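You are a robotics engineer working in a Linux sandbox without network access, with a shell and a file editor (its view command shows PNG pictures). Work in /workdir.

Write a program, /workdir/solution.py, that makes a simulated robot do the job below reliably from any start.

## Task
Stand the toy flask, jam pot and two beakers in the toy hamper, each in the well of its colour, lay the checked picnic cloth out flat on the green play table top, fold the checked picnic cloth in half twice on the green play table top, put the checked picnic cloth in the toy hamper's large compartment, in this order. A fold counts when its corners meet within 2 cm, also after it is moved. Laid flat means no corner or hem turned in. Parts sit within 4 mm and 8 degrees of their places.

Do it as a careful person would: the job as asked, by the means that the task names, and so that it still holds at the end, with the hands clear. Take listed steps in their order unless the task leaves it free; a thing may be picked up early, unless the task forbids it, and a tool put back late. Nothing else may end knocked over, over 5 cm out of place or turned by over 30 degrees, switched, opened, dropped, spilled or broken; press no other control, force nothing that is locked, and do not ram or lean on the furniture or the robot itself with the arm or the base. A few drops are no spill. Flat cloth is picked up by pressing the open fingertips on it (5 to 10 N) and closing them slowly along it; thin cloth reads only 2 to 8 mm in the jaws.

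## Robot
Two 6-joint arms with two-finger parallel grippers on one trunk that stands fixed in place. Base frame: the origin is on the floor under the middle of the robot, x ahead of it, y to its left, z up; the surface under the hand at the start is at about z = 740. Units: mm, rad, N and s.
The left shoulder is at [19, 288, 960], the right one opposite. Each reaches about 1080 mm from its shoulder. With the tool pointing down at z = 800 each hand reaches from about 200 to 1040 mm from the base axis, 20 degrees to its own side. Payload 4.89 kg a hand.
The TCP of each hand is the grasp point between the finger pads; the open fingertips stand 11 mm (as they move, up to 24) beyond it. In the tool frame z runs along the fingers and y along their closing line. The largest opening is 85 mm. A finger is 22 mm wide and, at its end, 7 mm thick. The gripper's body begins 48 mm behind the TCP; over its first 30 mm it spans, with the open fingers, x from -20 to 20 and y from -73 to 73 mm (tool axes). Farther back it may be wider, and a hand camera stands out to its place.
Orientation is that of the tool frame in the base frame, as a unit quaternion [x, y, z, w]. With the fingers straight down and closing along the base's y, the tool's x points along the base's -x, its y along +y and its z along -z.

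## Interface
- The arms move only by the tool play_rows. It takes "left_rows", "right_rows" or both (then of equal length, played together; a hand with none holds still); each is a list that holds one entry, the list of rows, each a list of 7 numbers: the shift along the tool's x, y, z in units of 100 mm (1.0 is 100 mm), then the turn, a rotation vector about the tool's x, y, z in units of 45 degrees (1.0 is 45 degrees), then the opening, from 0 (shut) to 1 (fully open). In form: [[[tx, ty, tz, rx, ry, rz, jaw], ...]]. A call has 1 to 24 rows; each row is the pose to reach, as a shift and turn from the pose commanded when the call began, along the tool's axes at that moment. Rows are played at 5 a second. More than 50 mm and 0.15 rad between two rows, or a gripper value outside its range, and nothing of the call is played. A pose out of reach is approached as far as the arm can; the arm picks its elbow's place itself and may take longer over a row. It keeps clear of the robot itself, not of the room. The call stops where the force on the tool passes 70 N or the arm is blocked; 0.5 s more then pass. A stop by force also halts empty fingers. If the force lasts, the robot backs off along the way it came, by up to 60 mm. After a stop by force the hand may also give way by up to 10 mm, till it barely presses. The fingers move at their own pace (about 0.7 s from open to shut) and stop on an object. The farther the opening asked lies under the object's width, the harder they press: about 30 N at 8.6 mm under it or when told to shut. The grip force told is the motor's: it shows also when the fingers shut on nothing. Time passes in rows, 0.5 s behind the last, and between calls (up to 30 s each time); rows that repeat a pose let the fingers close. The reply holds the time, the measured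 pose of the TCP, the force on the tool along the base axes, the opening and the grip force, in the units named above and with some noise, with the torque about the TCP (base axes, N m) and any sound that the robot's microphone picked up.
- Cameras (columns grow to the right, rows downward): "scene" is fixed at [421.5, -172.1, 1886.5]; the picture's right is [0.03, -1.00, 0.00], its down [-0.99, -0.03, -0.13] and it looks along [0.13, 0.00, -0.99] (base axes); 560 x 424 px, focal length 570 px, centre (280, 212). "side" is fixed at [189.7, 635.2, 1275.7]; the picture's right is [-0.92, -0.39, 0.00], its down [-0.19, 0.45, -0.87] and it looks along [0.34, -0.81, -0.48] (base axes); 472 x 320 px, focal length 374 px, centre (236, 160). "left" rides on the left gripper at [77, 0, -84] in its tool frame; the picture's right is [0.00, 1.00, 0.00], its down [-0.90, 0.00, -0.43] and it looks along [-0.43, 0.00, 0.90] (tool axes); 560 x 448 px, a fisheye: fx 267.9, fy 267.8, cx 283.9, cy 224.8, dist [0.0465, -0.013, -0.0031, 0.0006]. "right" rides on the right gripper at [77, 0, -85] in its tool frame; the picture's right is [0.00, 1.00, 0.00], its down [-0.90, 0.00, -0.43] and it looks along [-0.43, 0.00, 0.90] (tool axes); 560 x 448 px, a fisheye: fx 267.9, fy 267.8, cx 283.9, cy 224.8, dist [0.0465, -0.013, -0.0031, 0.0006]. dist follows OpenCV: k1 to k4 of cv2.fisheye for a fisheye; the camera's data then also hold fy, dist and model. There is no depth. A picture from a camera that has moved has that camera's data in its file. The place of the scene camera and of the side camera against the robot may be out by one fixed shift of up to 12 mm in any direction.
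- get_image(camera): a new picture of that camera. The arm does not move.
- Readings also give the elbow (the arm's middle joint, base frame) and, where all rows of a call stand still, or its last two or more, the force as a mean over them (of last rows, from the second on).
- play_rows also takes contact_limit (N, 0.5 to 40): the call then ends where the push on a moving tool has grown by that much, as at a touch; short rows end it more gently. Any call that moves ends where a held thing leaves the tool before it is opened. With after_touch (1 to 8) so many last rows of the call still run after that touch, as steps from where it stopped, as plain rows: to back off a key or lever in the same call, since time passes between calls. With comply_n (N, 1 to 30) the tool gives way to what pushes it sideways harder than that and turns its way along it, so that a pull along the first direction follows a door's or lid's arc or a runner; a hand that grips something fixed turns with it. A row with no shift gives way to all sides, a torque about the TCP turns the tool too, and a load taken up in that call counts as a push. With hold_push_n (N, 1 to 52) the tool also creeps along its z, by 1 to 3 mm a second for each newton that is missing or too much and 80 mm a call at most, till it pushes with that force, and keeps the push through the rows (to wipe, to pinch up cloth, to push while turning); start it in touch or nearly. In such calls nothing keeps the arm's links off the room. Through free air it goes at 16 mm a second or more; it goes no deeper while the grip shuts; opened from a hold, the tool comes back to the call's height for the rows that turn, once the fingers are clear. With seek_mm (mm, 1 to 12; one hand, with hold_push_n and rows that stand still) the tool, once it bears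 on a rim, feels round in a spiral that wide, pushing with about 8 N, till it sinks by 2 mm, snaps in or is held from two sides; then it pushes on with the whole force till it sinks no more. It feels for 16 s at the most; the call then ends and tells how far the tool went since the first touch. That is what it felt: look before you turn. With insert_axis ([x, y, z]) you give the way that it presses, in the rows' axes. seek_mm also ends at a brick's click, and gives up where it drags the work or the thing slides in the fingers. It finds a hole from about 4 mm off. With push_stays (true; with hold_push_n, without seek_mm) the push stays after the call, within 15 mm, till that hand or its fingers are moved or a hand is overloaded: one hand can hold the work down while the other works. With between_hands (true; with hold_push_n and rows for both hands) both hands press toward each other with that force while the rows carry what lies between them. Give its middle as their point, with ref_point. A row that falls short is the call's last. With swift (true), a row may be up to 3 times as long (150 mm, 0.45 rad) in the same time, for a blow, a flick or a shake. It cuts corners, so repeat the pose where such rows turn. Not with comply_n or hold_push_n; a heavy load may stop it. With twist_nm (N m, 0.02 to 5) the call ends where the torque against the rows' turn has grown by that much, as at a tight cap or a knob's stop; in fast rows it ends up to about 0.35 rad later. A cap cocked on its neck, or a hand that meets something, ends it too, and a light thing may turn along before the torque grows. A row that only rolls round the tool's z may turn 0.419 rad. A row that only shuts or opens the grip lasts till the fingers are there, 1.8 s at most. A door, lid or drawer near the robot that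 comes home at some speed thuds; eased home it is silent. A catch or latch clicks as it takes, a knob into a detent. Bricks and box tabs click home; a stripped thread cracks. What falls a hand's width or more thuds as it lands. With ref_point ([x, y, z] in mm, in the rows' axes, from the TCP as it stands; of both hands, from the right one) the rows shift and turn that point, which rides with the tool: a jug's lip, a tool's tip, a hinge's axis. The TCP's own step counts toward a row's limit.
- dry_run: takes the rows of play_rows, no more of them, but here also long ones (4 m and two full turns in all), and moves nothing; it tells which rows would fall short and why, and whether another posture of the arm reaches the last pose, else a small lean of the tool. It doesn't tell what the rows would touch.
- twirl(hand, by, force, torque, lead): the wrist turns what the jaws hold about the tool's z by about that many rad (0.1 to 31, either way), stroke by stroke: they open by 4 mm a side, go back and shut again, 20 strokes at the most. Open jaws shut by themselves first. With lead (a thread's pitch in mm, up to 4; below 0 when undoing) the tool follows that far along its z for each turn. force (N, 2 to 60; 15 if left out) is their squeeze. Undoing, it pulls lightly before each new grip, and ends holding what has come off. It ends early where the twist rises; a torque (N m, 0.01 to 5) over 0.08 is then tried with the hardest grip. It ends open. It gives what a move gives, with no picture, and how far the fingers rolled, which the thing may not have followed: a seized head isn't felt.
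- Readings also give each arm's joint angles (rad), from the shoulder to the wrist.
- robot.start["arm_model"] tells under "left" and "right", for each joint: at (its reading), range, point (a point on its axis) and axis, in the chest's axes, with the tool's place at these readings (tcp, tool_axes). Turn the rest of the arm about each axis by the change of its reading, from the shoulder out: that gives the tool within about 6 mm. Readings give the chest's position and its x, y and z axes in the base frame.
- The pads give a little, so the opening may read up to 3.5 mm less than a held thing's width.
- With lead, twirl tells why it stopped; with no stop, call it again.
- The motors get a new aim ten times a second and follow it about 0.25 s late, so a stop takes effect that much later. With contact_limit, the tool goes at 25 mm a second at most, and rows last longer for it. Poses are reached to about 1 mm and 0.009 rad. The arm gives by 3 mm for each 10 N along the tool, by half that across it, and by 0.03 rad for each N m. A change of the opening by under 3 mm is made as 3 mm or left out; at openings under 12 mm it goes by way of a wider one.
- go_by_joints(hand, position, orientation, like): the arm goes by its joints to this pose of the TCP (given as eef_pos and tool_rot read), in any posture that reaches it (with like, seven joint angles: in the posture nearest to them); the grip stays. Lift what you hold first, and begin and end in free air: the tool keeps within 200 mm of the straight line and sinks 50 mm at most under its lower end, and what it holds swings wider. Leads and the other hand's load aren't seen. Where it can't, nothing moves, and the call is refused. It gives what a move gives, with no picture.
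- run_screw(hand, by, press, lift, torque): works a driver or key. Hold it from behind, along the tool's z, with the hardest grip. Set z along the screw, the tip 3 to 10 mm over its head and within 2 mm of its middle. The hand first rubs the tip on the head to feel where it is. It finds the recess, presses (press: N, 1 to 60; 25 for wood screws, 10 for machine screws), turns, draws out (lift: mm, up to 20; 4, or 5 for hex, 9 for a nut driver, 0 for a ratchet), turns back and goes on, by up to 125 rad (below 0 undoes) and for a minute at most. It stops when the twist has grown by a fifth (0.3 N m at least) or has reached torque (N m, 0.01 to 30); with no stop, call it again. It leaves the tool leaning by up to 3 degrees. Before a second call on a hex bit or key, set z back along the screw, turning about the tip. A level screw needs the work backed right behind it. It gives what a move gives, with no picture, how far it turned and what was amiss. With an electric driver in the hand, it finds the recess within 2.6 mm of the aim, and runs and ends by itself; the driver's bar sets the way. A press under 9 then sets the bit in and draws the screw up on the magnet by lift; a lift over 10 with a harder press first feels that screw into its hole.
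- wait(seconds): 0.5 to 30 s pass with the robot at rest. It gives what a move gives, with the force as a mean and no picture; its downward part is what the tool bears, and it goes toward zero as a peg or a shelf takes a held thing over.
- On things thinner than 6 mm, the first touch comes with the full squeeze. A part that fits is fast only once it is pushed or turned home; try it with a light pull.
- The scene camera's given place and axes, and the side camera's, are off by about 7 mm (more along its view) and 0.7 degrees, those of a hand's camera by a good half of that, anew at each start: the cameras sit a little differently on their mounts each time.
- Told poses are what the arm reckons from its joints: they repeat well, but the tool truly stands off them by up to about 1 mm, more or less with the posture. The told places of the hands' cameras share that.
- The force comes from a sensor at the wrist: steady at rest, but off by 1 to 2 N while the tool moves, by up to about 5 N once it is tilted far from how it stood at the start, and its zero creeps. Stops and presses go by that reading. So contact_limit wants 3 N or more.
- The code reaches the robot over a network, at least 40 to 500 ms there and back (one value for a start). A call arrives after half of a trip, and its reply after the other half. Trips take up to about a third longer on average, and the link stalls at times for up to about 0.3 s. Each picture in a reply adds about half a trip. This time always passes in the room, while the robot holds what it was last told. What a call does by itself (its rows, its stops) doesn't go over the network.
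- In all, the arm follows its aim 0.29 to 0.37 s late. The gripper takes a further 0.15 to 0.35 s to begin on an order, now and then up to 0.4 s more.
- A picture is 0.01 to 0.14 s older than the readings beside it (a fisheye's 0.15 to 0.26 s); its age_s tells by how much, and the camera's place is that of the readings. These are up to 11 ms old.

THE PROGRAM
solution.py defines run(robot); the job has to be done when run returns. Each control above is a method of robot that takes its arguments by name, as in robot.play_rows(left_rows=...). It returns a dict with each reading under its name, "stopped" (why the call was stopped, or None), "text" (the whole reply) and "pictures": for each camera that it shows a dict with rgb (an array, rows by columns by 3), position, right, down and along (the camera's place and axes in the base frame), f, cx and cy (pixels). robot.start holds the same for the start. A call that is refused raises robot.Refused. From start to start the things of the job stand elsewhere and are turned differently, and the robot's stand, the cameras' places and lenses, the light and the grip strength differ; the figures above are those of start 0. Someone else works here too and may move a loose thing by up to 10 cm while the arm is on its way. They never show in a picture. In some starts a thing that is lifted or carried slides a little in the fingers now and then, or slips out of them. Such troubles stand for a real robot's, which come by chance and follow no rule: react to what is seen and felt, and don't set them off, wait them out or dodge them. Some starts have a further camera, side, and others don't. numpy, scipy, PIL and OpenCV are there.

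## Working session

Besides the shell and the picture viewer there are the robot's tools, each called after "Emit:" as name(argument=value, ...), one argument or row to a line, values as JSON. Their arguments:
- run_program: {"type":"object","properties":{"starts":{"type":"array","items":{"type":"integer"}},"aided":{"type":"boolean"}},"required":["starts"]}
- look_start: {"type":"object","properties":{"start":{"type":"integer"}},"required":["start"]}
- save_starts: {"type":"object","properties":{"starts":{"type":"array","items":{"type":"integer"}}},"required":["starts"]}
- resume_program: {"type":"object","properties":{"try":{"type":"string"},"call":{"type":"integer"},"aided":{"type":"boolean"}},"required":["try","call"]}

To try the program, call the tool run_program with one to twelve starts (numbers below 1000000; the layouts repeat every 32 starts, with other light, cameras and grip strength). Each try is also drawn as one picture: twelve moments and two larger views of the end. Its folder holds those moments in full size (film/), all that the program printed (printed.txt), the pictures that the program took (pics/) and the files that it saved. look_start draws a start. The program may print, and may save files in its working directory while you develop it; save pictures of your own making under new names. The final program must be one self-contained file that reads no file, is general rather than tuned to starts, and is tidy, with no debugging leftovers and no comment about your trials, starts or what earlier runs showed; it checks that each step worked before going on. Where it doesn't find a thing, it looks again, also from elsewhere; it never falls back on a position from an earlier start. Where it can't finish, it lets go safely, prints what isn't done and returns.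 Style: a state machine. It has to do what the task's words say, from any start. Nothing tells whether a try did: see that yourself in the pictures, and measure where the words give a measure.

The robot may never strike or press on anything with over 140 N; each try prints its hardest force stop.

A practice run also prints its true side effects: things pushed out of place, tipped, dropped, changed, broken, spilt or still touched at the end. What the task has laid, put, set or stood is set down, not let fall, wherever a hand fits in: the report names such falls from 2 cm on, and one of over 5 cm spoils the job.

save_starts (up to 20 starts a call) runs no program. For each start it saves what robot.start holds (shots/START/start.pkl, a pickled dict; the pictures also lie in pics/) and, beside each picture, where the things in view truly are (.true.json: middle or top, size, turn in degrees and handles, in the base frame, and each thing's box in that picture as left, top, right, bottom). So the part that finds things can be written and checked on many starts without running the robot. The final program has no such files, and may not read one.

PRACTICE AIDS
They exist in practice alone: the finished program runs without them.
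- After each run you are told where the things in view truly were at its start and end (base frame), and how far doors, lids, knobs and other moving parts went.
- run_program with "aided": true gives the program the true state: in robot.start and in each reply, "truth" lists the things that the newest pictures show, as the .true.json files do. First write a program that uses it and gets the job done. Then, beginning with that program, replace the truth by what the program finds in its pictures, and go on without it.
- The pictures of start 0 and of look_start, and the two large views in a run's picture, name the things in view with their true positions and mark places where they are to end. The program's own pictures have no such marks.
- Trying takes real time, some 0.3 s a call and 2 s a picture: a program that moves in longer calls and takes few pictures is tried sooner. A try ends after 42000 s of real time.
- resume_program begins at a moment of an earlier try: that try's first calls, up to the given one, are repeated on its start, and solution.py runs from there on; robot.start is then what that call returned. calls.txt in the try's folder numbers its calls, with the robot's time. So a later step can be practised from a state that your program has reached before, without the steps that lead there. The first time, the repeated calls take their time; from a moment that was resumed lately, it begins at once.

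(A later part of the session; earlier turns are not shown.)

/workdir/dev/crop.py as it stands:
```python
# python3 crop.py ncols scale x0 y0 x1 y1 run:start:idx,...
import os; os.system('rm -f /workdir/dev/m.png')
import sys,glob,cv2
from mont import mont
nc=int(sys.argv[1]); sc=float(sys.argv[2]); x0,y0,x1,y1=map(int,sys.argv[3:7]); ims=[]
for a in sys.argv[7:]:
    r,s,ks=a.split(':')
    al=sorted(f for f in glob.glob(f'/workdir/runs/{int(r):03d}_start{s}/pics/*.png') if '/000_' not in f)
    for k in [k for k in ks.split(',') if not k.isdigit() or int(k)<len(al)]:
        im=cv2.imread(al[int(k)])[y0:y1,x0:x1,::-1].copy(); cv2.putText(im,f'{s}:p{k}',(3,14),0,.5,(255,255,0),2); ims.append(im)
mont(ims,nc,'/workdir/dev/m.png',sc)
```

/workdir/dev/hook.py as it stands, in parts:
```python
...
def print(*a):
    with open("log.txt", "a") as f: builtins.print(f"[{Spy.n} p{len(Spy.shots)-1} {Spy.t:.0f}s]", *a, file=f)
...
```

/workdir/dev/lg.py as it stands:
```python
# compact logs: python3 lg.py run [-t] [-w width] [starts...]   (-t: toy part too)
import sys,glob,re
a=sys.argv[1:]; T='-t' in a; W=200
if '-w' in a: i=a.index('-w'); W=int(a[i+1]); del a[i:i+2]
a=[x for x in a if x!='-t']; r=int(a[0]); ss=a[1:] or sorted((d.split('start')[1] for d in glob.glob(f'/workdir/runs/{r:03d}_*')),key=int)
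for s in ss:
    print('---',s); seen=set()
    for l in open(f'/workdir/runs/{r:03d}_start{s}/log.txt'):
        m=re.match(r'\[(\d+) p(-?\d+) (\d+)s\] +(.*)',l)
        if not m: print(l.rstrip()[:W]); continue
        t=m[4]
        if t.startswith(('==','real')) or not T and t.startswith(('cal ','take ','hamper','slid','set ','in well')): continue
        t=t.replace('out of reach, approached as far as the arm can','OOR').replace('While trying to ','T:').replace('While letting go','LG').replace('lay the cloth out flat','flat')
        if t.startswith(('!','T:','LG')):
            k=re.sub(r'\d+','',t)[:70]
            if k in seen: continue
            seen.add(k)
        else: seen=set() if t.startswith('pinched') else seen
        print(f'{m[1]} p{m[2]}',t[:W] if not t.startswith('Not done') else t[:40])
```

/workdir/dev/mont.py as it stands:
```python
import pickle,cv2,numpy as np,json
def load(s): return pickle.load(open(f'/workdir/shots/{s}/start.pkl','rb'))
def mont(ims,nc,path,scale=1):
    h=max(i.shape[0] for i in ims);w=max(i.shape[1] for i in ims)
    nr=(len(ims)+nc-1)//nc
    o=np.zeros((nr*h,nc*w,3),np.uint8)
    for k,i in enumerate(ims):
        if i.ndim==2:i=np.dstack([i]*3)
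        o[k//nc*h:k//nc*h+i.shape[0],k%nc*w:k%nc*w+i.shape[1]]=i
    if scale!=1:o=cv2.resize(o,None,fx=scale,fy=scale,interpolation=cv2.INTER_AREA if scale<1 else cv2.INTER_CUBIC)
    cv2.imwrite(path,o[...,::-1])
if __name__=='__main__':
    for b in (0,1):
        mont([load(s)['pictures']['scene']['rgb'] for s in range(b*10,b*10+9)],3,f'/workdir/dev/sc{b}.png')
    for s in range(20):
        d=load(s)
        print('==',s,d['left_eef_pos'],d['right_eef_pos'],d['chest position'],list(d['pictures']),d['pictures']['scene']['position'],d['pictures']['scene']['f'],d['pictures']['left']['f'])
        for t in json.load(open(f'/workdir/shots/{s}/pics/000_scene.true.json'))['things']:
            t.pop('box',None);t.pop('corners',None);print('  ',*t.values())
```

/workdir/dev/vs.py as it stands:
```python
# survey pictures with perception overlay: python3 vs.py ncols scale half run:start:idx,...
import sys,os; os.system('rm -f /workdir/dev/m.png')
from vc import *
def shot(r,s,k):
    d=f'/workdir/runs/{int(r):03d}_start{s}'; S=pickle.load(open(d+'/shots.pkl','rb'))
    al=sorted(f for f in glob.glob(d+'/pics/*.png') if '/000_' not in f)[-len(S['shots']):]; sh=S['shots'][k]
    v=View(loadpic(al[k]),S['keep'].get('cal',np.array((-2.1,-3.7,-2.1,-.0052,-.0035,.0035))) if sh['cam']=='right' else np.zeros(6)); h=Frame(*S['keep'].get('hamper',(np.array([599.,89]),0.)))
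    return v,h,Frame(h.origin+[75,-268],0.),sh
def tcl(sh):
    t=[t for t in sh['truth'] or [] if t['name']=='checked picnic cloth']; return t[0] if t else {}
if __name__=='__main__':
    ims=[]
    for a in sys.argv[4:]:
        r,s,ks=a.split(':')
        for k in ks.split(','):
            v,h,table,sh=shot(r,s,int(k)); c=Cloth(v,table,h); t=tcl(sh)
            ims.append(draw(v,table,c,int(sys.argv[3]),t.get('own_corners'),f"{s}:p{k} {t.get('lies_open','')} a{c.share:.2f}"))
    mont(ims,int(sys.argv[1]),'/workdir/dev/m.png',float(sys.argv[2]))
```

```bash
cd /workdir; cat > dev/lc.sh <<'EOF'
python3 /workdir/dev/lg.py "$@" -w 220 | grep -v -e ' laid ' -e ' taut ' -e 'moved?' -e ' opened ' -e 'shaken' | sed -E 's/SEE ([-0-9]+,[-0-9]+,[-0-9]+ ){4}/SEE /; s/ True \[/ [/; s/ of \[.*//; s/ merit [-0-9.]+//; s/pinched (\[[^]]*\]) \[\(.(.)., ([0-9.]+), [^)]*\)(, \(.(.)., ([0-9.]+), [^)]*\))?\]/pin \1 \3 \6/; s/\. +/ /g; s/ share/ sh/; s/; the commanded.*//; s/stretched/str/; s/\[\([-0-9.]+, [-0-9.]+\), \([-0-9.]+, [-0-9.]+\)\]$//' | awk '{ if ($3=="CHOSE"||$3=="pin"||$3=="str"||$3=="pulled") { $1="";$2=""; printf " |%s", $0 } else printf "\n%s", $0 }'; echo
EOF
sh dev/lc.sh 17 0 9 30 5 8
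```

```text
--- 0
0 p-1 SHAKE True
60 p25 SEE open 0.23 top 59 sh 0.24 [157 204 157 204.] unev 91.5 |  CHOSE [(1, 89, 1.0)] d 0 cost 0.5 swing 0.1 lead 119 out [45] |  pin [6.3] 1.9
78 p29 SEE open 0.45 top 31 sh 0.47 [348 181 348 181.] unev 106.9 |  CHOSE [(1, 90, 0.9), ('-', 106, 0.5)] d 298 cost 0.7 swing -0.4 lead -180 out [10, -14] |  pin [1.9, 1.9] 1.9 1.9
96 p33 SEE open 0.76 top 24 sh 0.80 [291 296 291 296.] unev 112.6 |  CHOSE [(1, 94, 1.0), (2, 90, 1.0)] d 287 cost 0.8 swing 0.3 lead 90 out [0, 12] |  pin [1.9, 8.1] 1.9 2.2
109 p35 SEE open 0.92 top 18 sh 0.96 [297 299 274 269.] unev 16.2 |  pulled ['-', '-'] 247 stroke 34
114 p36 SEE open 0.98 top 8 sh 1.02 [295 292 287 296.] unev 4.9
114 p36 plan cost 0.3 swing 0.1 lead -180 [ 550 -206.] yaws [-1.6, 1.5] end leans [0.0, 0.0]
116 p37 T:fold the cloth in half: the cloth has been moved
119 p38 SEE open 0.98 top 8 sh 1.02 [294 292 287 297.] unev 5.1
119 p38 plan cost 0.3 swing 0.1 lead -180 [ 550 -206.] yaws [-1.6, 1.5] end leans [0.0, 0.0]
124 p40 SEE open 0.98 top 8 sh 1.02 [294 291 287 296.] unev 4.6
124 p40 plan cost 0.3 swing 0.1 lead -180 [ 550 -206.] yaws [-1.6, 1.5] end leans [0.0, 0.0]
128 p41 Not done: fold the cloth in half; fold t
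--- 9
0 p-1 SHAKE True
60 p25 SEE open 0.25 top 58 sh 0.27 [188 107 221 145.] unev 26.7 |  CHOSE [('-', 78, 1.0)] d 0 cost 0.7 swing -2.1 lead 119 out [50] |  pin [5.9] 2.1
79 p29 SEE open 0.41 top 32 sh 0.43 [324 191 324 191.] unev 96.9 |  CHOSE [(3, 67, 0.0), ('-', 111, 0.3)] d 276 cost 1.5 swing 0.3 lead 90 out [-19, 85] |  pin [5.9, 5.9] 1.8 2.4 |  str True 244 275 [2.4, 1.8]
102 p34 SEE open 0.61 top 28 sh 0.64 [224 299 224 299.] unev 83.7 |  CHOSE [(1, 90, 1.0), (2, 86, 1.0)] d 297 cost 0.7 swing -1.8 lead -180 out [3, -2] |  pin [2.1, 6.6] 2.1 2.1
121 p38 SEE open 0.96 top 12 sh 1.01 [300 296 284 285.] unev 6.3
121 p38 plan cost 0.3 swing -0.0 lead -180 [ 566 -206.] yaws [-1.5, 1.6] end leans [0.0, 0.0]
123 p39 T:fold the cloth in half: the cloth has been moved
126 p40 SEE open 0.96 top 12 sh 1.01 [299 295 285 286.] unev 6.3
126 p40 plan cost 0.3 swing -0.0 lead -180 [ 566 -206.] yaws [-1.5, 1.6] end leans [0.0, 0.0]
131 p42 SEE open 0.96 top 12 sh 1.01 [299 295 284 286.] unev 6.2
131 p42 plan cost 0.3 swing -0.0 lead -180 [ 566 -206.] yaws [-1.5, 1.6] end leans [0.0, 0.0]
135 p43 Not done: fold the cloth in half; fold t
--- 30
0 p-1 SHAKE True
64 p27 SEE open 0.22 top 65 sh 0.23 [220 145 220 145.] unev 83.5 |  CHOSE [('-', 90, 0.6)] d 0 cost 0.8 swing 0.2 lead 29 out [-44] |  pin [6.4] 5.2
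82 p31 SEE open 0.37 top 37 sh 0.39 [170 302 170 302.] unev 91.4 |  CHOSE [(1, 97, 1.0)] d 0 cost 0.8 swing -1.3 lead 150 out [-41] |  pin [2.4] 2.4
100 p35 SEE open 0.53 top 39 sh 0.56 [282 109 312 221.] unev 21.5 |  CHOSE [(2, 90, 1.0), (3, 84, 1.0)] d 286 cost 0.7 swing -1.7 lead -180 out [8, 1] |  pin [6.8, 2.0] 2.0 2.0
118 p39 SEE open 0.98 top 8 sh 1.03 [288 293 297 296.] unev 4.0
118 p39 plan cost 0.5 swing 0.0 lead -180 [ 550 -306.] yaws [-1.6, -1.6] end leans [0.0, 0.0] |  pin [3.2, 2.4] 2.8 2.4
124 p41 hung 746,-460,30 764,-169,17 753,-159,18 717,-448,42 open 0.11 top 164
128 p42 SEE open 0.48 top 28 sh 0.50 [138 294 148 299.] unev 10.7
128 p42 plan cost 1.2 swing -1.5 lead -180 [ 550 -234.] yaws [-0.1, -0.1] end leans [0.0, 0.4] |  pin [2.8, 4.0] 2.8 4.0
134 p44 hung 740,-289,15 759,-281,16 756,-278,8 740,-270,10 open 0.08 top 177
140 p46 SEE open 0.25 top 21 sh 0.27 [153 151 150 150.] unev 9.4
140 p46 plan cost 0.0 swing -0.1 lead 179 [570.2 -16.7] yaws [-1.5, 1.7] end leans [0.0, 0.0] |  pin [4.0, 10.0] 4.0 10.0
147 p48 hung 725,-54,28 740,-64,72 740,-61,66 731,-50,55 open 0.08 top 197
154 p50 END 727,-50,4 715,-66,19 716,-65,19 723,-57,17 open 0.21 top 33 sh 0.22 [144 138 131 126.] unev 12.5
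--- 5
0 p-1 SHAKE True
60 p25 SEE open 0.21 top 63 sh 0.22 [167 159 167 159.] unev 52.8 |  CHOSE [(1, 91, 1.0)] d 0 cost 0.7 swing -0.2 lead 119 out [44] |  pin [2.1] 2.1
79 p29 SEE open 0.29 top 42 sh 0.30 [264 141 264 141.] unev 64.2 |  CHOSE [('-', 91, 1.0)] d 0 cost 0.9 swing 2.0 lead 119 out [44] |  pin [2.1] 2.1
97 p33 SEE open 0.51 top 32 sh 0.55 [177 287 151 303.] unev 24.3 |  CHOSE [('-', 72, 0.5), ('-', 102, 0.0)] d 304 cost 1.3 swing 0.0 lead -180 out [3, -7] |  pin [2.1, 3.1] 2.1 3.1 |  str True 281 336 [3.1, 2.1]
121 p38 SEE open 0.63 top 18 sh 0.66 [156 288 220 310.] unev 9.7 |  CHOSE [(0, 89, 1.0), (1, 89, 1.0)] d 289 cost 2.1 swing 1.5 lead 75 out [5, 0] |  pin [3.6, 6.3] 2.1 2.1
140 p43 SEE open 0.9 top 29 sh 0.95 [295 281 295 257.] unev 17.0 |  pulled [0, 3] 267 stroke 12
145 p44 SEE open 0.9 top 28 sh 0.95 [292 276 292 267.] unev 15.4 |  pulled ['-', '-'] 278 stroke 58
151 p45 SEE open 0.97 top 14 sh 1.01 [291 297 297 277.] unev 8.6 |  CHOSE [(3, 93, 1.0), (0, 83, 1.0)] d 275 cost 1.0 swing 0.1 lead -180 out [-4, 1] |  pin [9.7, 8.0] 9.7 7.1 |  str True 255 336 [7.1, 9.7]
170 p49 SEE open 0.95 top 14 sh 1.00 [275 288 303 295.] unev 10.8 |  pulled [0, 3] 262 stroke 13
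176 p51 SEE open 0.96 top 14 sh 1.02 [293 300 292 283.] unev 9.0
176 p51 plan cost 0.5 swing 0.0 lead -180 [ 616 -306.] yaws [-1.6, -1.6] end leans [0.0, 0.0] |  pin [10.7, 10.7] 10.7 10.7
182 p53 hung 830,-177,20 843,-168,35 826,-449,34 818,-445,17 open 0.11 top 165
186 p54 SEE open 0.5 top 16 sh 0.53 [302 148 293 147.] unev 9.0
186 p54 plan cost 1.2 swing -1.5 lead -180 [ 616 -234.] yaws [-0.0, -0.0] end leans [0.1, 0.3] |  pin [2.7, 4.0] 2.7 3.1
193 p56 hung 830,-259,23 831,-276,23 806,-293,32 811,-306,32 open 0.09 top 172
199 p58 SEE open 0.26 top 31 sh 0.28 [149 156 164 152.] unev 13.4
--- 8
0 p-1 SHAKE True
60 p25 SEE open 0.22 top 83 sh 0.24 [215 73 237 122.] unev 24.3 |  CHOSE [(3, 93, 0.5)] d 0 cost 0.7 swing -2.2 lead 150 out [43] |  pin [2.8] 2.8
79 p29 SEE open 0.4 top 40 sh 0.41 [338 165 338 165.] unev 92.0 |  CHOSE [('-', 127, 0.0), ('-', 113, 0.0)] d 270 cost 1.0 swing 0.2 lead 90 out [-23, 76] |  pin [2.0, 2.4] 2.0 2.4 |  str True 221 275 [2.4, 2.0]
102 p34 SEE open 0.35 top 33 sh 0.39 [329 142 329 142.] unev 78.2 |  CHOSE [('-', 89, 0.9), ('-', 140, 0.0)] d 309 cost 0.5 swing -1.1 lead -180 out [3, -48] |  pin [2.0, 6.0] 2.0 2.4 |  str True 332 336 [2.4, 2.0]
125 p39 SEE open 0.45 top 28 sh 0.47 [282 274 282 274.] unev 191.3 |  CHOSE [('-', 96, 1.0), (0, 92, 1.0)] d 268 cost 1.0 swing 0.7 lead 90 out [-1, 69] |  pin [2.0, 4.1] 2.0 2.8 |  str True 247 275 [3.2, 2.0]
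148 p44 SEE open 0.48 top 32 sh 0.50 [287 279 287 279.] unev 159.1 |  CHOSE [(1, 76, 0.9), (0, 87, 0.8)] d 288 cost 1.6 swing 1.8 lead 90 out [-67, 25] |  pin [2.0, 10.8] 2.0 10.8
166 p48 SEE open 0.87 top 23 sh 0.92 [275 298 279 267.] unev 20.6 |  pulled ['-', '-'] 262 stroke 16
171 p49 SEE open 0.92 top 22 sh 0.98 [282 296 296 274.] unev 16.6 |  pulled [0, 3] 269 stroke 12
176 p50 SEE open 0.96 top 21 sh 1.02 [298 291 292 289.] unev 12.8
178 p51 T:draw the cloth's sides taut: the cloth has been moved
182 p52 SEE open 0.95 top 20 sh 1.02 [296 293 292 287.] unev 6.3
182 p52 plan cost 0.3 swing -0.0 lead -180 [ 550 -206.] yaws [-1.5, 1.6] end leans [0.0, 0.0] |  pin [2.4, 2.0] 2.4 2.0
188 p54 hung 754,-59,17 759,-63,17 770,-354,17 726,-346,29 open 0.11 top 163
192 p55 SEE open 0.49 top 14 sh 0.53 [294 150 303 147.] unev 4.5
192 p55 plan cost 0.8 swing 1.6 lead -180 [ 550 -134.] yaws [-3.1, 0.0] end leans [0.1, 0.2]
195 p56 T:fold the cloth in half again: the cloth has been moved
199 p57 SEE open 0.49 top 13 sh 0.54 [151 305 147 294.] unev 4.7
199 p57 plan cost 0.9 swing -1.6 lead -180 [ 550 -134.] yaws [-0.0, -0.0] end leans [0.1, 0.3] |  pin [3.2, 2.8] 3.2 2.4
205 p59 hung 784,-123,1 766,-176,20 731,-198,32 774,-135,8 open 0.1 top 169
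211 p61 SEE open 0.28 top 29 sh 0.30 [153 181 153 147.] unev 28.5
```

```bash
cd /workdir; sh dev/lc.sh 17 1 2 3 4 12 15 20; python3 dev/lg.py 17 -t 4 | sed -n 1,60p | cut -c1-110 | grep -n -e 'T:' -e 'set ' -e 'in well' -e slid | awk '{ $1=""; printf "%s;", $0 }'
```

```text
--- 1
0 p-1 SHAKE True
68 p25 SEE open 0.26 top 62 sh 0.27 [228 147 228 147.] unev 43.9 |  CHOSE [('-', 96, 0.8)] d 0 cost 0.8 swing -2.1 lead 119 out [41] |  pin [2.1] 2.1
87 p29 SEE open 0.45 top 30 sh 0.47 [349 189 349 189.] unev 126.9 |  CHOSE [(3, 85, 1.0), ('-', 93, 0.0)] d 262 cost 1.4 swing -0.2 lead -180 out [-14, -43] |  pin [1.5, 2.4] 1.5 2.4 |  str True 243 336 [2.4, 1.5]
111 p34 SEE open 0.77 top 24 sh 0.81 [213 303 259 271.] unev 16.9 |  pulled ['-', '-'] 197 stroke 42
116 p35 SEE open 0.79 top 23 sh 0.83 [285 210 302 271.] unev 15.8 |  pulled [3, '-'] 272 stroke 16
121 p36 SEE open 0.81 top 18 sh 0.85 [297 207 297 275.] unev 15.8 |  CHOSE [(0, 94, 1.0), (3, 82, 0.9)] d 288 cost 1.5 swing -0.1 lead 90 out [-6, 13] |  pin [2.1, 2.1] 2.1 2.1
134 p38 SEE open 0.95 top 15 sh 0.99 [294 296 281 283.] unev 15.1 |  pulled [3, 2] 266 stroke 23
139 p39 SEE open 0.97 top 7 sh 1.01 [290 291 289 295.] unev 11.0
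142 p40 T:draw the cloth's sides taut: the cloth has been moved
146 p41 SEE open 0.97 top 7 sh 1.01 [289 291 289 294.] unev 12.0 |  CHOSE [(2, 86, 1.0), (3, 98, 1.0)] d 290 cost 0.7 swing 0.0 lead -180 out [0, 3] |  pin [2.1, 2.1] 2.1 2.1
160 p44 SEE open 0.9 top 17 sh 0.95 [264 292 270 298.] unev 17.8 |  pulled [2, 1] 257 stroke 11
167 p45 SEE open 0.92 top 16 sh 0.96 [271 295 270 296.] unev 17.6 |  pulled [3, 2] 276 stroke 19
172 p46 SEE open 0.95 top 13 sh 0.99 [275 294 283 295.] unev 13.9
--- 2
0 p-1 SHAKE True
60 p25 SEE open 0.2 top 56 sh 0.22 [152 172 152 172.] unev 63.9 |  CHOSE [(1, 89, 1.0)] d 0 cost 0.5 swing -0.0 lead 135 out [45] |  pin [2.0] 2.0
78 p29 SEE open 0.58 top 32 sh 0.62 [379 214 379 214.] unev 125.4 |  CHOSE [(1, 84, 1.0), ('-', 135, 0.0)] d 310 cost 0.8 swing -0.5 lead -180 out [10, -16] |  pin [1.6, 2.0] 1.6 2.0 |  str True 296 336 [2.0, 1.6]
101 p34 SEE open 0.73 top 23 sh 0.77 [291 299 291 299.] unev 133.4 |  CHOSE [(2, 89, 1.0), (3, 89, 1.0)] d 297 cost 0.9 swing 2.1 lead 90 out [0, 1] |  pin [2.0, 2.4] 2.0 2.4
114 p36 SEE open 0.91 top 10 sh 0.96 [286 279 299 272.] unev 8.5
116 p37 T:draw the cloth's sides taut: the cloth has been moved
120 p38 SEE open 0.89 top 15 sh 0.95 [289 282 297 259.] unev 7.6 |  pulled [0, 3] 271 stroke 11
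126 p40 SEE open 0.91 top 15 sh 0.95 [290 287 294 260.] unev 5.6 |  CHOSE [(2, 91, 1.0), ('-', 81, 1.0)] d 253 cost 0.4 swing 0.0 lead -180 out [-7, 2] |  pin [10.0, 2.4] 9.6 2.4 |  str True 248 336 [2.4, 9.6]
145 p44 SEE open 0.89 top 29 sh 0.94 [275 276 299 273.] unev 24.8
145 p44 unreached [[374.0, -76.0], [398.0, -320.0]] 85 Frame(origin=array([ 575., -185.]), yaw=0.0)
145 p44 T:draw the cloth's sides taut: a side of the cloth is out of the hands' reach
148 p45 SEE open 0.89 top 29 sh 0.94 [275 275 302 274.] unev 24.2 |  CHOSE [(3, 94, 1.0), (0, 80, 1.0)] d 292 cost 1.1 swing 1.5 lead 90 out [8, 1] |  pin [2.0, 2.0] 2.0 2.0
161 p47 SEE open 0.94 top 20 sh 0.99 [299 296 294 263.] unev 8.1
163 p48 T:draw the cloth's sides taut: the cloth has been moved
167 p49 SEE open 0.94 top 20 sh 0.99 [298 298 294 261.] unev 9.1
--- 3
0 p-1 SHAKE True
60 p25 SEE open 0.22 top 64 sh 0.24 [214 138 214 138.] unev 65.8 |  CHOSE [(3, 74, 0.7)] d 0 cost 1.1 swing 2.8 lead 119 out [0] |  pin [2.1] 2.1
79 p29 SEE open 0.54 top 29 sh 0.60 [375 209 375 209.] unev 109.1 |  CHOSE [(3, 83, 1.0), ('-', 137, 0.0)] d 279 cost 1.0 swing -0.1 lead -180 out [33, -108] |  pin [2.1, 2.3] 2.1 2.3 |  str True 234 336 [2.3, 2.1]
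103 p34 SEE open 0.51 top 27 sh 0.55 [378 195 378 195.] unev 106.9 |  CHOSE [('-', 125, 0.0), ('-', 137, 0.0)] d 273 cost 0.8 swing -0.1 lead -180 out [34, -67] |  pin [1.6, 2.3] 1.6 2.3 |  str True 210 336 [2.3, 1.6]
127 p39 SEE open 0.5 top 26 sh 0.54 [353 217 353 217.] unev 122.0 |  CHOSE [(1, 88, 1.0), ('-', 123, 0.0)] d 269 cost 1.2 swing -1.4 lead -180 out [96, -16] |  pin [7.1, 2.1] 6.0 2.1 |  str True 205 336 [2.1, 1.6]
150 p44 SEE open 0.5 top 37 sh 0.53 [274 272 274 272.] unev 167.6 |  CHOSE [(0, 101, 0.6)] d 0 cost 0.5 swing 0.0 lead 150 out [-39] |  pin [2.1] 2.1
168 p48 SEE open 0.37 top 29 sh 0.39 [354 138 354 138.] unev 73.8 |  CHOSE [(0, 81, 1.0), ('-', 114, 0.1)] d 302 cost 1.7 swing 0.3 lead 90 out [-39, 60] |  pin [2.3, 1.6] 2.3 1.6 |  str False 252 246 [1.6, 2.3]
192 p53 SEE open 0.62 top 27 sh 0.67 [241 300 149 304.] unev 15.7 |  CHOSE [(2, 94, 1.0), (1, 108, 0.6)] d 295 cost 0.7 swing -1.8 lead -180 out [7, -13] |  pin [2.1, 2.3] 2.1 2.3
211 p57 SEE open 0.89 top 25 sh 0.95 [303 239 294 290.] unev 30.7 |  pulled [2, 3] 263 stroke 13
218 p58 SEE open 0.9 top 25 sh 0.98 [301 253 297 286.] unev 35.1
--- 4
0 p-1 SHAKE True
100 p31 SEE open 0.23 top 76 sh 0.24 [229 145 229 145.] unev 80.1 |  CHOSE [(1, 90, 0.9)] d 0 cost 0.6 swing 0.3 lead 119 out [44] |  pin [5.1] 2.4
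119 p35 SEE open 0.35 top 46 sh 0.36 [372 129 372 129.] unev 77.0 |  CHOSE [(2, 57, 0.0), ('-', 131, 0.0)] d 310 cost 1.3 swing -0.3 lead -180 out [0, -63] |  pin [2.1, 7.2] 2.1 5.1 |  str True 290 336 [3.3, 2.1]
143 p40 SEE open 0.47 top 23 sh 0.49 [396 185 396 185.] unev 128.2 |  CHOSE [(2, 66, 0.1), (1, 93, 1.0)] d 277 cost 1.8 swing 0.9 lead 90 out [0, 60] |  pin [2.1, 3.9] 2.1 3.6 |  str True 250 336 [2.1, 2.1]
167 p45 SEE open 0.97 top 14 sh 1.00 [287 287 288 297.] unev 11.2
167 p45 unreached [[627.0, -91.0], [642.0, -367.0]] 0 Frame(origin=array([ 875., -185.]), yaw=0.0)
167 p45 T:draw the cloth's sides taut: a side of the cloth is out of the hands' reach
170 p46 SEE open 0.97 top 14 sh 1.00 [288 288 288 297.] unev 11.3 |  CHOSE [(2, 92, 1.0), (3, 101, 1.0)] d 277 cost 0.9 swing -0.0 lead -180 out [4, -1] |  pin [2.1, 2.4] 2.1 2.4 |  str True 247 336 [2.4, 2.1]
189 p50 SEE open 0.88 top 25 sh 0.92 [288 248 295 282.] unev 10.4 |  pulled [3, 0] 244 stroke 23
195 p52 SEE open 0.87 top 20 sh 0.93 [283 256 295 278.] unev 11.5 |  pulled [2, '-'] 272 stroke 11
201 p54 SEE open 0.89 top 16 sh 0.94 [255 293 283 288.] unev 8.9
--- 12
0 p-1 SHAKE True
60 p25 SEE open 0.23 top 58 sh 0.23 [189 145 189 145.] unev 64.6 |  CHOSE [(1, 102, 0.8)] d 0 cost 0.6 swing 0.0 lead 119 out [38] |  pin [2.3] 2.3
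78 p29 SEE open 0.35 top 39 sh 0.37 [277 149 277 149.] unev 59.0 |  CHOSE [('-', 86, 0.9), (2, 60, 0.0)] d 284 cost 1.7 swing 0.8 lead 90 out [-16, 76] |  pin [2.3, 4.4] 2.3 4.4 |  str True 240 275 [4.4, 2.3]
102 p34 SEE open 0.44 top 28 sh 0.47 [276 188 287 99.] unev 21.7 |  CHOSE [('-', 85, 0.9), ('-', 118, 0.0)] d 236 cost 1.2 swing 0.1 lead 90 out [-2, -15] |  pin [4.0, 2.1] 4.0 2.1 |  str True 227 275 [2.1, 4.0]
126 p39 SEE open 0.55 top 34 sh 0.58 [271 212 279 156.] unev 25.2 |  CHOSE [(0, 88, 1.0), (1, 87, 1.0)] d 284 cost 0.8 swing -1.2 lead -180 out [15, -11] |  pin [2.3, 1.7] 2.3 1.7
145 p43 SEE open 0.88 top 25 sh 0.93 [244 297 289 285.] unev 17.7 |  pulled [0, 3] 258 stroke 19
152 p44 SEE open 0.9 top 25 sh 0.96 [262 297 280 286.] unev 28.3
152 p44 unreached [[568.0, -174.0], [560.0, -440.0]] 53 Frame(origin=array([ 775., -285.]), yaw=0.0)
152 p44 T:draw the cloth's sides taut: a side of the cloth is out of the hands' reach
155 p45 SEE open 0.9 top 25 sh 0.96 [262 297 279 286.] unev 30.1 |  CHOSE [(1, 81, 1.0), (2, 86, 1.0)] d 292 cost 1.5 swing -0.0 lead 90 out [0, 3] |  pin [1.7, 2.1] 1.7 2.1
168 p47 SEE open 0.86 top 24 sh 0.92 [258 296 271 275.] unev 29.6
168 p47 unreached [[573.0, -180.0], [557.0, -430.0]] 67 Frame(origin=array([ 775., -285.]), yaw=0.0)
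168 p47 T:draw the cloth's sides taut: a side of the cloth is out of the hands' reach
171 p48 SEE open 0.86 top 24 sh 0.92 [260 296 271 275.] unev 27.8 |  pulled [2, 1] 275 stroke 11
176 p49 SEE open 0.89 top 25 sh 0.95 [251 299 287 280.] unev 33.7
--- 15
0 p-1 SHAKE False
60 p25 SEE open 0.3 top 65 sh 0.33 [212 112 202 173.] unev 38.3 |  CHOSE [('-', 84, 0.9)] d 0 cost 1.0 swing -2.1 lead 119 out [-47] |  pin [6.5] 3.1
73 p27 SEE open 0.29 top 43 sh 0.29 [297 138 297 138.] unev 95.2 |  CHOSE [(1, 103, 0.9)] d 0 cost 0.9 swing 1.7 lead 105 out [-38] |  pin [1.9] 1.9
88 p29 SEE open 0.46 top 34 sh 0.50 [362 163 362 163.] unev 72.4 |  CHOSE [(1, 86, 1.0), ('-', 117, 0.0)] d 294 cost 2.8 swing 1.1 lead 90 out [-6, 10] |  pin [1.6, 1.9] 1.6 1.9 |  str True 283 304 [1.9, 1.6]
106 p32 SEE open 0.74 top 23 sh 0.80 [285 303 285 303.] unev 109.6 |  CHOSE [(0, 90, 1.0), (1, 82, 0.7)] d 285 cost 2.5 swing -0.3 lead -180 out [2, -12] |  pin [2.4, 1.9] 2.4 1.9
119 p34 SEE open 0.92 top 19 sh 0.96 [278 294 275 287.] unev 11.6 |  pulled [2, 1] 264 stroke 15
125 p36 SEE open 0.96 top 12 sh 1.00 [284 292 294 290.] unev 5.9
125 p36 plan cost 1.1 swing -1.6 lead -180 [ 704 -256.] yaws [-0.0, -0.0] end leans [0.1, 0.1] |  pin [2.4, 2.4] 2.4 2.4
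132 p38 hung 894,-112,19 918,-118,18 896,-398,16 881,-386,21 open 0.09 top 164
136 p39 SEE open 0.49 top 15 sh 0.52 [148 294 147 298.] unev 11.3
136 p39 plan cost 1.6 swing -1.6 lead -180 [ 716 -184.] yaws [-0.0, -0.0] end leans [0.3, 0.2] |  pin [2.9, 3.6] 2.9 3.6
143 p41 hung 933,-240,17 928,-257,35 908,-261,29 931,-232,21 open 0.08 top 168
149 p43 SEE open 0.27 top 33 sh 0.27 [143 150 158 155.] unev 10.6 |  CHOSE [('-', 84, 0.9)] d 0 cost 0.9 swing -0.1 lead 119 out [-47] |  pin [1.9] 1.9
163 p46 SEE open 0.24 top 34 sh 0.24 [165 148 133 146.] unev 32.0 |  CHOSE [(1, 93, 1.0)] d 0 cost 1.0 swing -3.1 lead 119 out [43] |  pin [3.1] 3.1
177 p48 SEE open 0.31 top 39 sh 0.33 [273 137 273 137.] unev 51.7 |  CHOSE [('-', 84, 0.9)] d 0 cost 1.2 swing 2.5 lead 105 out [-47] |  pin [10.0] 10.0
191 p50 SEE open 0.34 top 43 sh 0.37 [293 140 293 140.] unev 52.5
--- 20
0 p-1 SHAKE False
62 p25 SEE open 0.19 top 80 sh 0.19 [203 128 203 128.] unev 68.4 |  CHOSE [(1, 87, 0.9)] d 0 cost 0.5 swing 0.0 lead 119 out [46] |  pin [6.1] 2.4
75 p27 SEE open 0.35 top 51 sh 0.37 [244 146 275 107.] unev 26.8 |  CHOSE [('-', 100, 1.0), ('-', 144, 0.0)] d 242 cost 1.1 swing 1.0 lead 90 out [-17, 6] |  pin [6.1, 3.7] 2.4 3.7 |  str False 245 246 [3.7, 2.4]
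93 p30 SEE open 0.48 top 37 sh 0.50 [292 181 271 126.] unev 18.8 |  CHOSE [(0, 87, 1.0), (1, 82, 1.0)] d 289 cost 0.7 swing -1.1 lead -180 out [1, -16] |  pin [2.0, 2.7] 2.0 2.4
106 p32 SEE open 0.93 top 14 sh 0.98 [289 289 294 277.] unev 14.7 |  pulled [2, 1] 262 stroke 15
111 p33 SEE open 0.96 top 13 sh 1.02 [294 284 292 297.] unev 9.1 |  CHOSE [(1, 89, 1.0), (2, 88, 1.0)] d 286 cost 1.1 swing -0.3 lead 75 out [1, -11] |  pin [11.2, 4.8] 11.2 2.7
125 p36 SEE open 0.95 top 15 sh 0.99 [290 281 294 287.] unev 6.1
125 p36 plan cost 0.4 swing -1.3 lead -180 [ 616 -206.] yaws [-0.3, -0.3] end leans [0.0, 0.0] |  pin [2.7, 11.6] 2.0 11.6
131 p38 hung 811,-65,16 825,-62,22 818,-353,19 802,-354,36 open 0.1 top 165
135 p39 SEE open 0.5 top 15 sh 0.53 [151 297 145 298.] unev 4.7
135 p39 plan cost 1.0 swing -1.6 lead -180 [ 616 -134.] yaws [0.0, 0.0] end leans [0.1, 0.3] |  pin [2.7, 4.1] 2.4 3.7
141 p41 hung 824,-192,9 830,-195,18 809,-194,28 820,-168,15 open 0.07 top 167
147 p43 SEE open 0.27 top 22 sh 0.29 [145 155 169 155.] unev 19.6 |  CHOSE [('-', 94, 1.0)] d 0 cost 0.7 swing -1.8 lead 119 out [42] |  pin [4.8] 4.1
160 p45 SEE open 0.4 top 32 sh 0.41 [284 174 284 174.] unev 80.0 |  CHOSE [('-', 92, 1.0), ('-', 108, 0.0)] d 245 cost 0.7 swing -0.2 lead -180 out [-12, -32] |  pin [6.8, 3.1] 6.5 3.1 |  str True 240 336 [2.7, 5.4]
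178 p48 SEE open 0.44 top 29 sh 0.45 [280 130 271 158.] unev 22.7
 p8 slid [-1.9 -0.3 0. ] 1.0; p8 set flask [ 0.3 0.1 -0.4]; p9 in well flask 0.7 0.91; p13 slid [-1.2 -0.1 0.8] 1.0; p13 set jam pot [ 0.2 -0.3 -0.7]; p14 in well jam pot 0.7 0.9; p18 slid [-0.4 0. 0.9] -2.0; p18 set yellow beaker [-0.1 -0. -0.4]; p19 in well yellow beaker 0.6 0.81; p27 slid [ 1.6 -0.6 -1. ] -2.0; p27 set pink beaker [ 0.7 -0.4 15.5]; p27 set pink beaker [ 1.2 0.5 15.2]; p27 set pink beaker [-1. 1.3 14.8]; p27 set pink beaker [ 0.8 -1.1 14.3]; p27 set pink beaker [ 0.6 1.8 13.8]; p27 set pink beaker [-1.2 -0.5 13.8]; p27 set pink beaker [ 2.9 -0.6 13.6]; p27 set pink beaker [-2.5 1.4 13.4]; p27 set pink beaker [ 2.4 -1.6 12.9]; p27 set pink beaker [-1.2 3.3 12.4]; p27 set pink beaker [ 1.8 -2.2 11.9]; p27 set pink beaker [ 0.1 2.7 11.5]; p27 set pink beaker [-0.6 -2.2 10.8]; p27 set pink beaker [1.6 2.4 7.6]; p27 set pink beaker [-2.1 -0.3 7. ]; p28 in well pink beaker 4.6 0.37; p30 in well pink beaker 1.6 0.85;
```

```bash
cd /workdir; for s in 30 5 8 15 20; do python3 dev/lg.py 17 $s -w 130 | awk '/plan cost/{f=1} /CHOSE/{if(f)exit} {if(f&&p){print p;p=""} if(f)print; else if($3=="SEE")p=$0}' | grep -v -e 'moved' -e opened | sed -E 's/ share.*//'; echo; done; python3 dev/vs.py 5 0.8 185 17:30:42 17:5:54 17:8:57 17:15:39 17:20:39 17:30:46 17:5:58 17:8:61 17:15:43 17:20:43
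```

```text
118 p39 SEE 752,-465,1 764,-172,1 470,-158,1 466,-452,1 open 0.98 top 8
118 p39 plan cost 0.5 swing 0.0 lead -180 [ 550. -306.] yaws [-1.6, -1.6] end leans [0.0, 0.0]
122 p40 pinched [3.2, 2.4] [('l', 2.8, 2.2, 0.0, 0.0), ('r', 2.4, 3.1, 0.0, 0.0)]
124 p41 hung 746,-460,30 764,-169,17 753,-159,18 717,-448,42 open 0.11 top 164
128 p42 SEE 666,-462,1 691,-172,1 689,-168,1 651,-460,1 open 0.48 top 28
128 p42 plan cost 1.2 swing -1.5 lead -180 [ 550. -234.] yaws [-0.1, -0.1] end leans [0.0, 0.4]
132 p43 pinched [2.8, 4.0] [('l', 2.8, 2.6, 0.0, 0.3), ('r', 4.0, 8.6, 0.4, 0.3)]
134 p44 hung 740,-289,15 759,-281,16 756,-278,8 740,-270,10 open 0.08 top 177
140 p46 SEE 676,-292,1 679,-290,2 684,-289,1 681,-276,1 open 0.25 top 21
140 p46 plan cost 0.0 swing -0.1 lead 179 [570.2 -16.7] yaws [-1.5, 1.7] end leans [0.0, 0.0]
144 p47 pinched [4.0, 10.0] [('l', 4.0, 2.6, 0.0, 0.0), ('r', 10.0, 3.9, 0.0, 0.0)]
147 p48 hung 725,-54,28 740,-64,72 740,-61,66 731,-50,55 open 0.08 top 197
149 p49 laid 726,-50,4 704,-67,21 706,-66,21 718,-57,18 open 0.2 top 38
154 p50 END 727,-50,4 715,-66,19 716,-65,19 723,-57,17 open 0.21 top 33

176 p51 SEE 598,-172,1 878,-153,1 879,-446,1 587,-440,5 open 0.96 top 14
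176 p51 plan cost 0.5 swing 0.0 lead -180 [ 616. -306.] yaws [-1.6, -1.6] end leans [0.0, 0.0]
180 p52 pinched [10.7, 10.7] [('l', 10.7, 2.8, 0.0, 0.0), ('r', 10.7, 3.0, 0.0, 0.0)]
182 p53 hung 830,-177,20 843,-168,35 826,-449,34 818,-445,17 open 0.11 top 165
186 p54 SEE 743,-181,7 734,-157,3 735,-451,1 749,-446,1 open 0.5 top 16
186 p54 plan cost 1.2 swing -1.5 lead -180 [ 616. -234.] yaws [-0.0, -0.0] end leans [0.1, 0.3]
190 p55 pinched [2.7, 4.0] [('l', 2.7, 2.8, 0.1, 0.3), ('r', 3.1, 5.7, 0.3, 0.3)]
193 p56 hung 830,-259,23 831,-276,23 806,-293,32 811,-306,32 open 0.09 top 172
199 p58 SEE 749,-269,16 749,-282,6 722,-298,3 732,-298,4 open 0.26 top 31

182 p52 SEE 456,-61,1 744,-56,2 761,-345,3 477,-348,20 open 0.95 top 20
182 p52 plan cost 0.3 swing -0.0 lead -180 [ 550. -206.] yaws [-1.5, 1.6] end leans [0.0, 0.0]
186 p53 pinched [2.4, 2.0] [('l', 2.4, 1.6, 0.0, 0.0), ('r', 2.0, 3.0, 0.0, 0.0)]
188 p54 hung 754,-59,17 759,-63,17 770,-354,17 726,-346,29 open 0.11 top 163
192 p55 SEE 681,-58,4 681,-62,5 683,-355,11 652,-339,1 open 0.49 top 14
192 p55 plan cost 0.8 swing 1.6 lead -180 [ 550. -134.] yaws [-3.1, 0.0] end leans [0.1, 0.2]
199 p57 SEE 681,-58,4 681,-62,5 683,-355,11 652,-339,1 open 0.49 top 13
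199 p57 plan cost 0.9 swing -1.6 lead -180 [ 550. -134.] yaws [-0.0, -0.0] end leans [0.1, 0.3]
203 p58 pinched [3.2, 2.8] [('l', 3.2, 3.4, 0.1, 0.3), ('r', 2.4, 7.1, 0.3, 0.3)]
205 p59 hung 784,-123,1 766,-176,20 731,-198,32 774,-135,8 open 0.1 top 169
211 p61 SEE 702,-150,5 676,-185,1 631,-204,1 681,-160,6 open 0.28 top 29

125 p36 SEE 689,-385,5 696,-98,1 985,-102,1 968,-391,6 open 0.96 top 12
125 p36 plan cost 1.1 swing -1.6 lead -180 [ 704. -256.] yaws [-0.0, -0.0] end leans [0.1, 0.1]
129 p37 pinched [2.4, 2.4] [('l', 2.4, 3.6, 0.1, 0.1), ('r', 2.4, 2.2, 0.1, 0.1)]
132 p38 hung 894,-112,19 918,-118,18 896,-398,16 881,-386,21 open 0.09 top 164
136 p39 SEE 837,-111,1 839,-115,1 839,-403,6 777,-343,1 open 0.49 top 15
136 p39 plan cost 1.6 swing -1.6 lead -180 [ 716. -184.] yaws [-0.0, -0.0] end leans [0.3, 0.2]
140 p40 pinched [2.9, 3.6] [('l', 2.9, 4.1, 0.3, 0.3), ('r', 3.6, 4.2, 0.2, 0.3)]
143 p41 hung 933,-240,17 928,-257,35 908,-261,29 931,-232,21 open 0.08 top 168
149 p43 SEE 837,-258,1 821,-271,1 797,-267,1 820,-246,1 open 0.27 top 33

125 p36 SEE 597,-337,1 675,-61,1 950,-139,1 880,-404,4 open 0.95 top 15
125 p36 plan cost 0.4 swing -1.3 lead -180 [ 616. -206.] yaws [-0.3, -0.3] end leans [0.0, 0.0]
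129 p37 pinched [2.7, 11.6] [('l', 2.0, 1.5, 0.0, 0.0), ('r', 11.6, 1.5, 0.0, 0.0)]
131 p38 hung 811,-65,16 825,-62,22 818,-353,19 802,-354,36 open 0.1 top 165
135 p39 SEE 746,-62,1 749,-60,1 752,-353,3 731,-356,1 open 0.5 top 15
135 p39 plan cost 1.0 swing -1.6 lead -180 [ 616. -134.] yaws [0.0, 0.0] end leans [0.1, 0.3]
139 p40 pinched [2.7, 4.1] [('l', 2.4, 2.8, 0.1, 0.3), ('r', 3.7, 5.8, 0.3, 0.3)]
141 p41 hung 824,-192,9 830,-195,18 809,-194,28 820,-168,15 open 0.07 top 167
147 p43 SEE 751,-204,1 748,-206,1 726,-201,1 747,-174,1 open 0.27 top 22
```

View /workdir/dev/m.png

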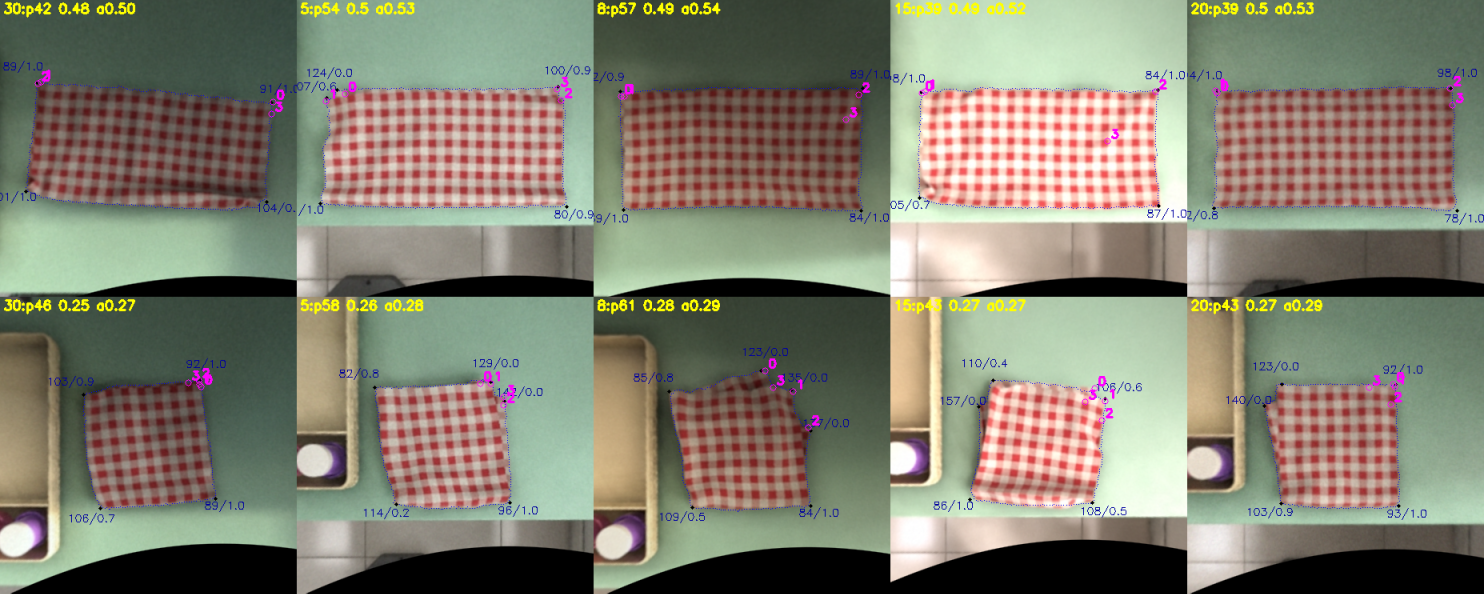

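```bash
cd /workdir; python3 dev/vs.py 6 0.66 190 17:12:43,44,47,49 17:3:57,58 17:2:36,38,40,44,47 17:4:45,50,52,54 17:1:38,39,44; grep -h "moved?" runs/017_start{0,9,8,1,2}/log.txt | awk '{printf "%s %s/%s; ", $2,$5,$6}'
```

```text
p37 1340/1; p39 1658/0; p41 1219/0; p39 769/0; p41 1018/0; p43 1012/0; p51 1510/0; p53 148/0; p56 4937/0; p58 0/0; p40 928/0; p42 7/1; p37 2800/0; p39 31/0; p41 39/0; p48 3163/0; 
```

View /workdir/dev/m.png

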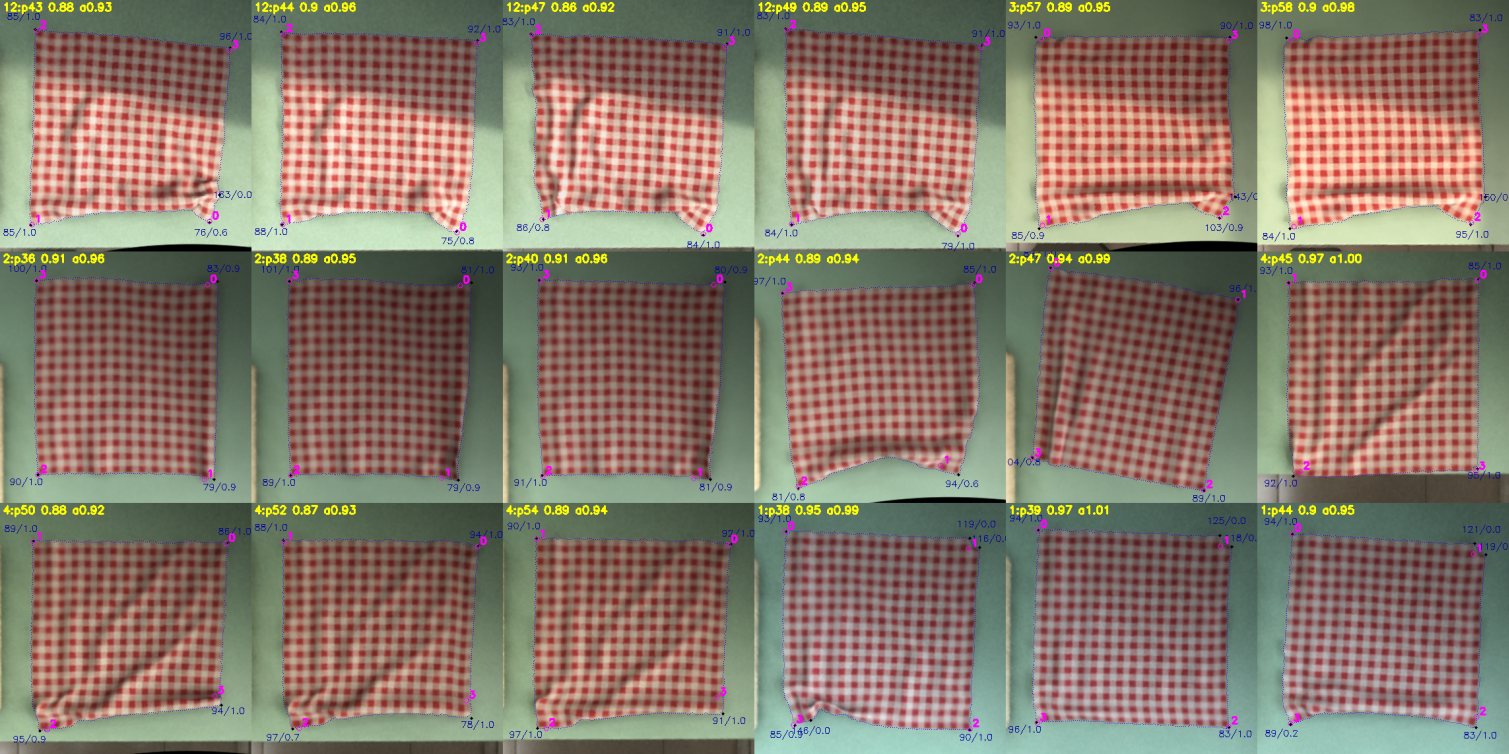

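```bash
cd /workdir; python3 dev/vs.py 6 0.66 190 15:3:30,32,34,37,40,42 17:0:35,36 17:9:38 17:30:39 17:20:32 17:15:34; cp dev/m.png dev/m2.png; python3 dev/crop.py 5 1.3 120 40 350 250 17:30:44 17:5:56 17:8:59 17:15:41 17:20:41; python3 - <<'EOF'
import json
L=[]
for s in range(32):
    T=json.load(open(f'/workdir/shots/{s}/pics/000_scene.true.json'))['things']
    t=[t for t in T if 'table top' in t['name']][0]['top']; L.append((int(t[0]-75),int(t[1]+268),s))
print(' '.join('%d,%d:%d'%l for l in sorted(L)))
EOF
```

```text
500,-117:24 500,83:2 500,83:22 500,83:28 600,-17:30 600,-17:31 600,83:0 600,83:8 600,83:10 600,83:13 600,83:18 600,83:19 600,83:27 650,-167:14 650,33:3 650,33:23 650,33:25 650,33:26 650,83:16 650,83:21 700,-17:12 700,83:9 700,83:17 700,83:29 750,-17:5 750,33:1 750,33:6 750,33:11 750,83:20 800,83:4 800,83:7 850,33:15
```

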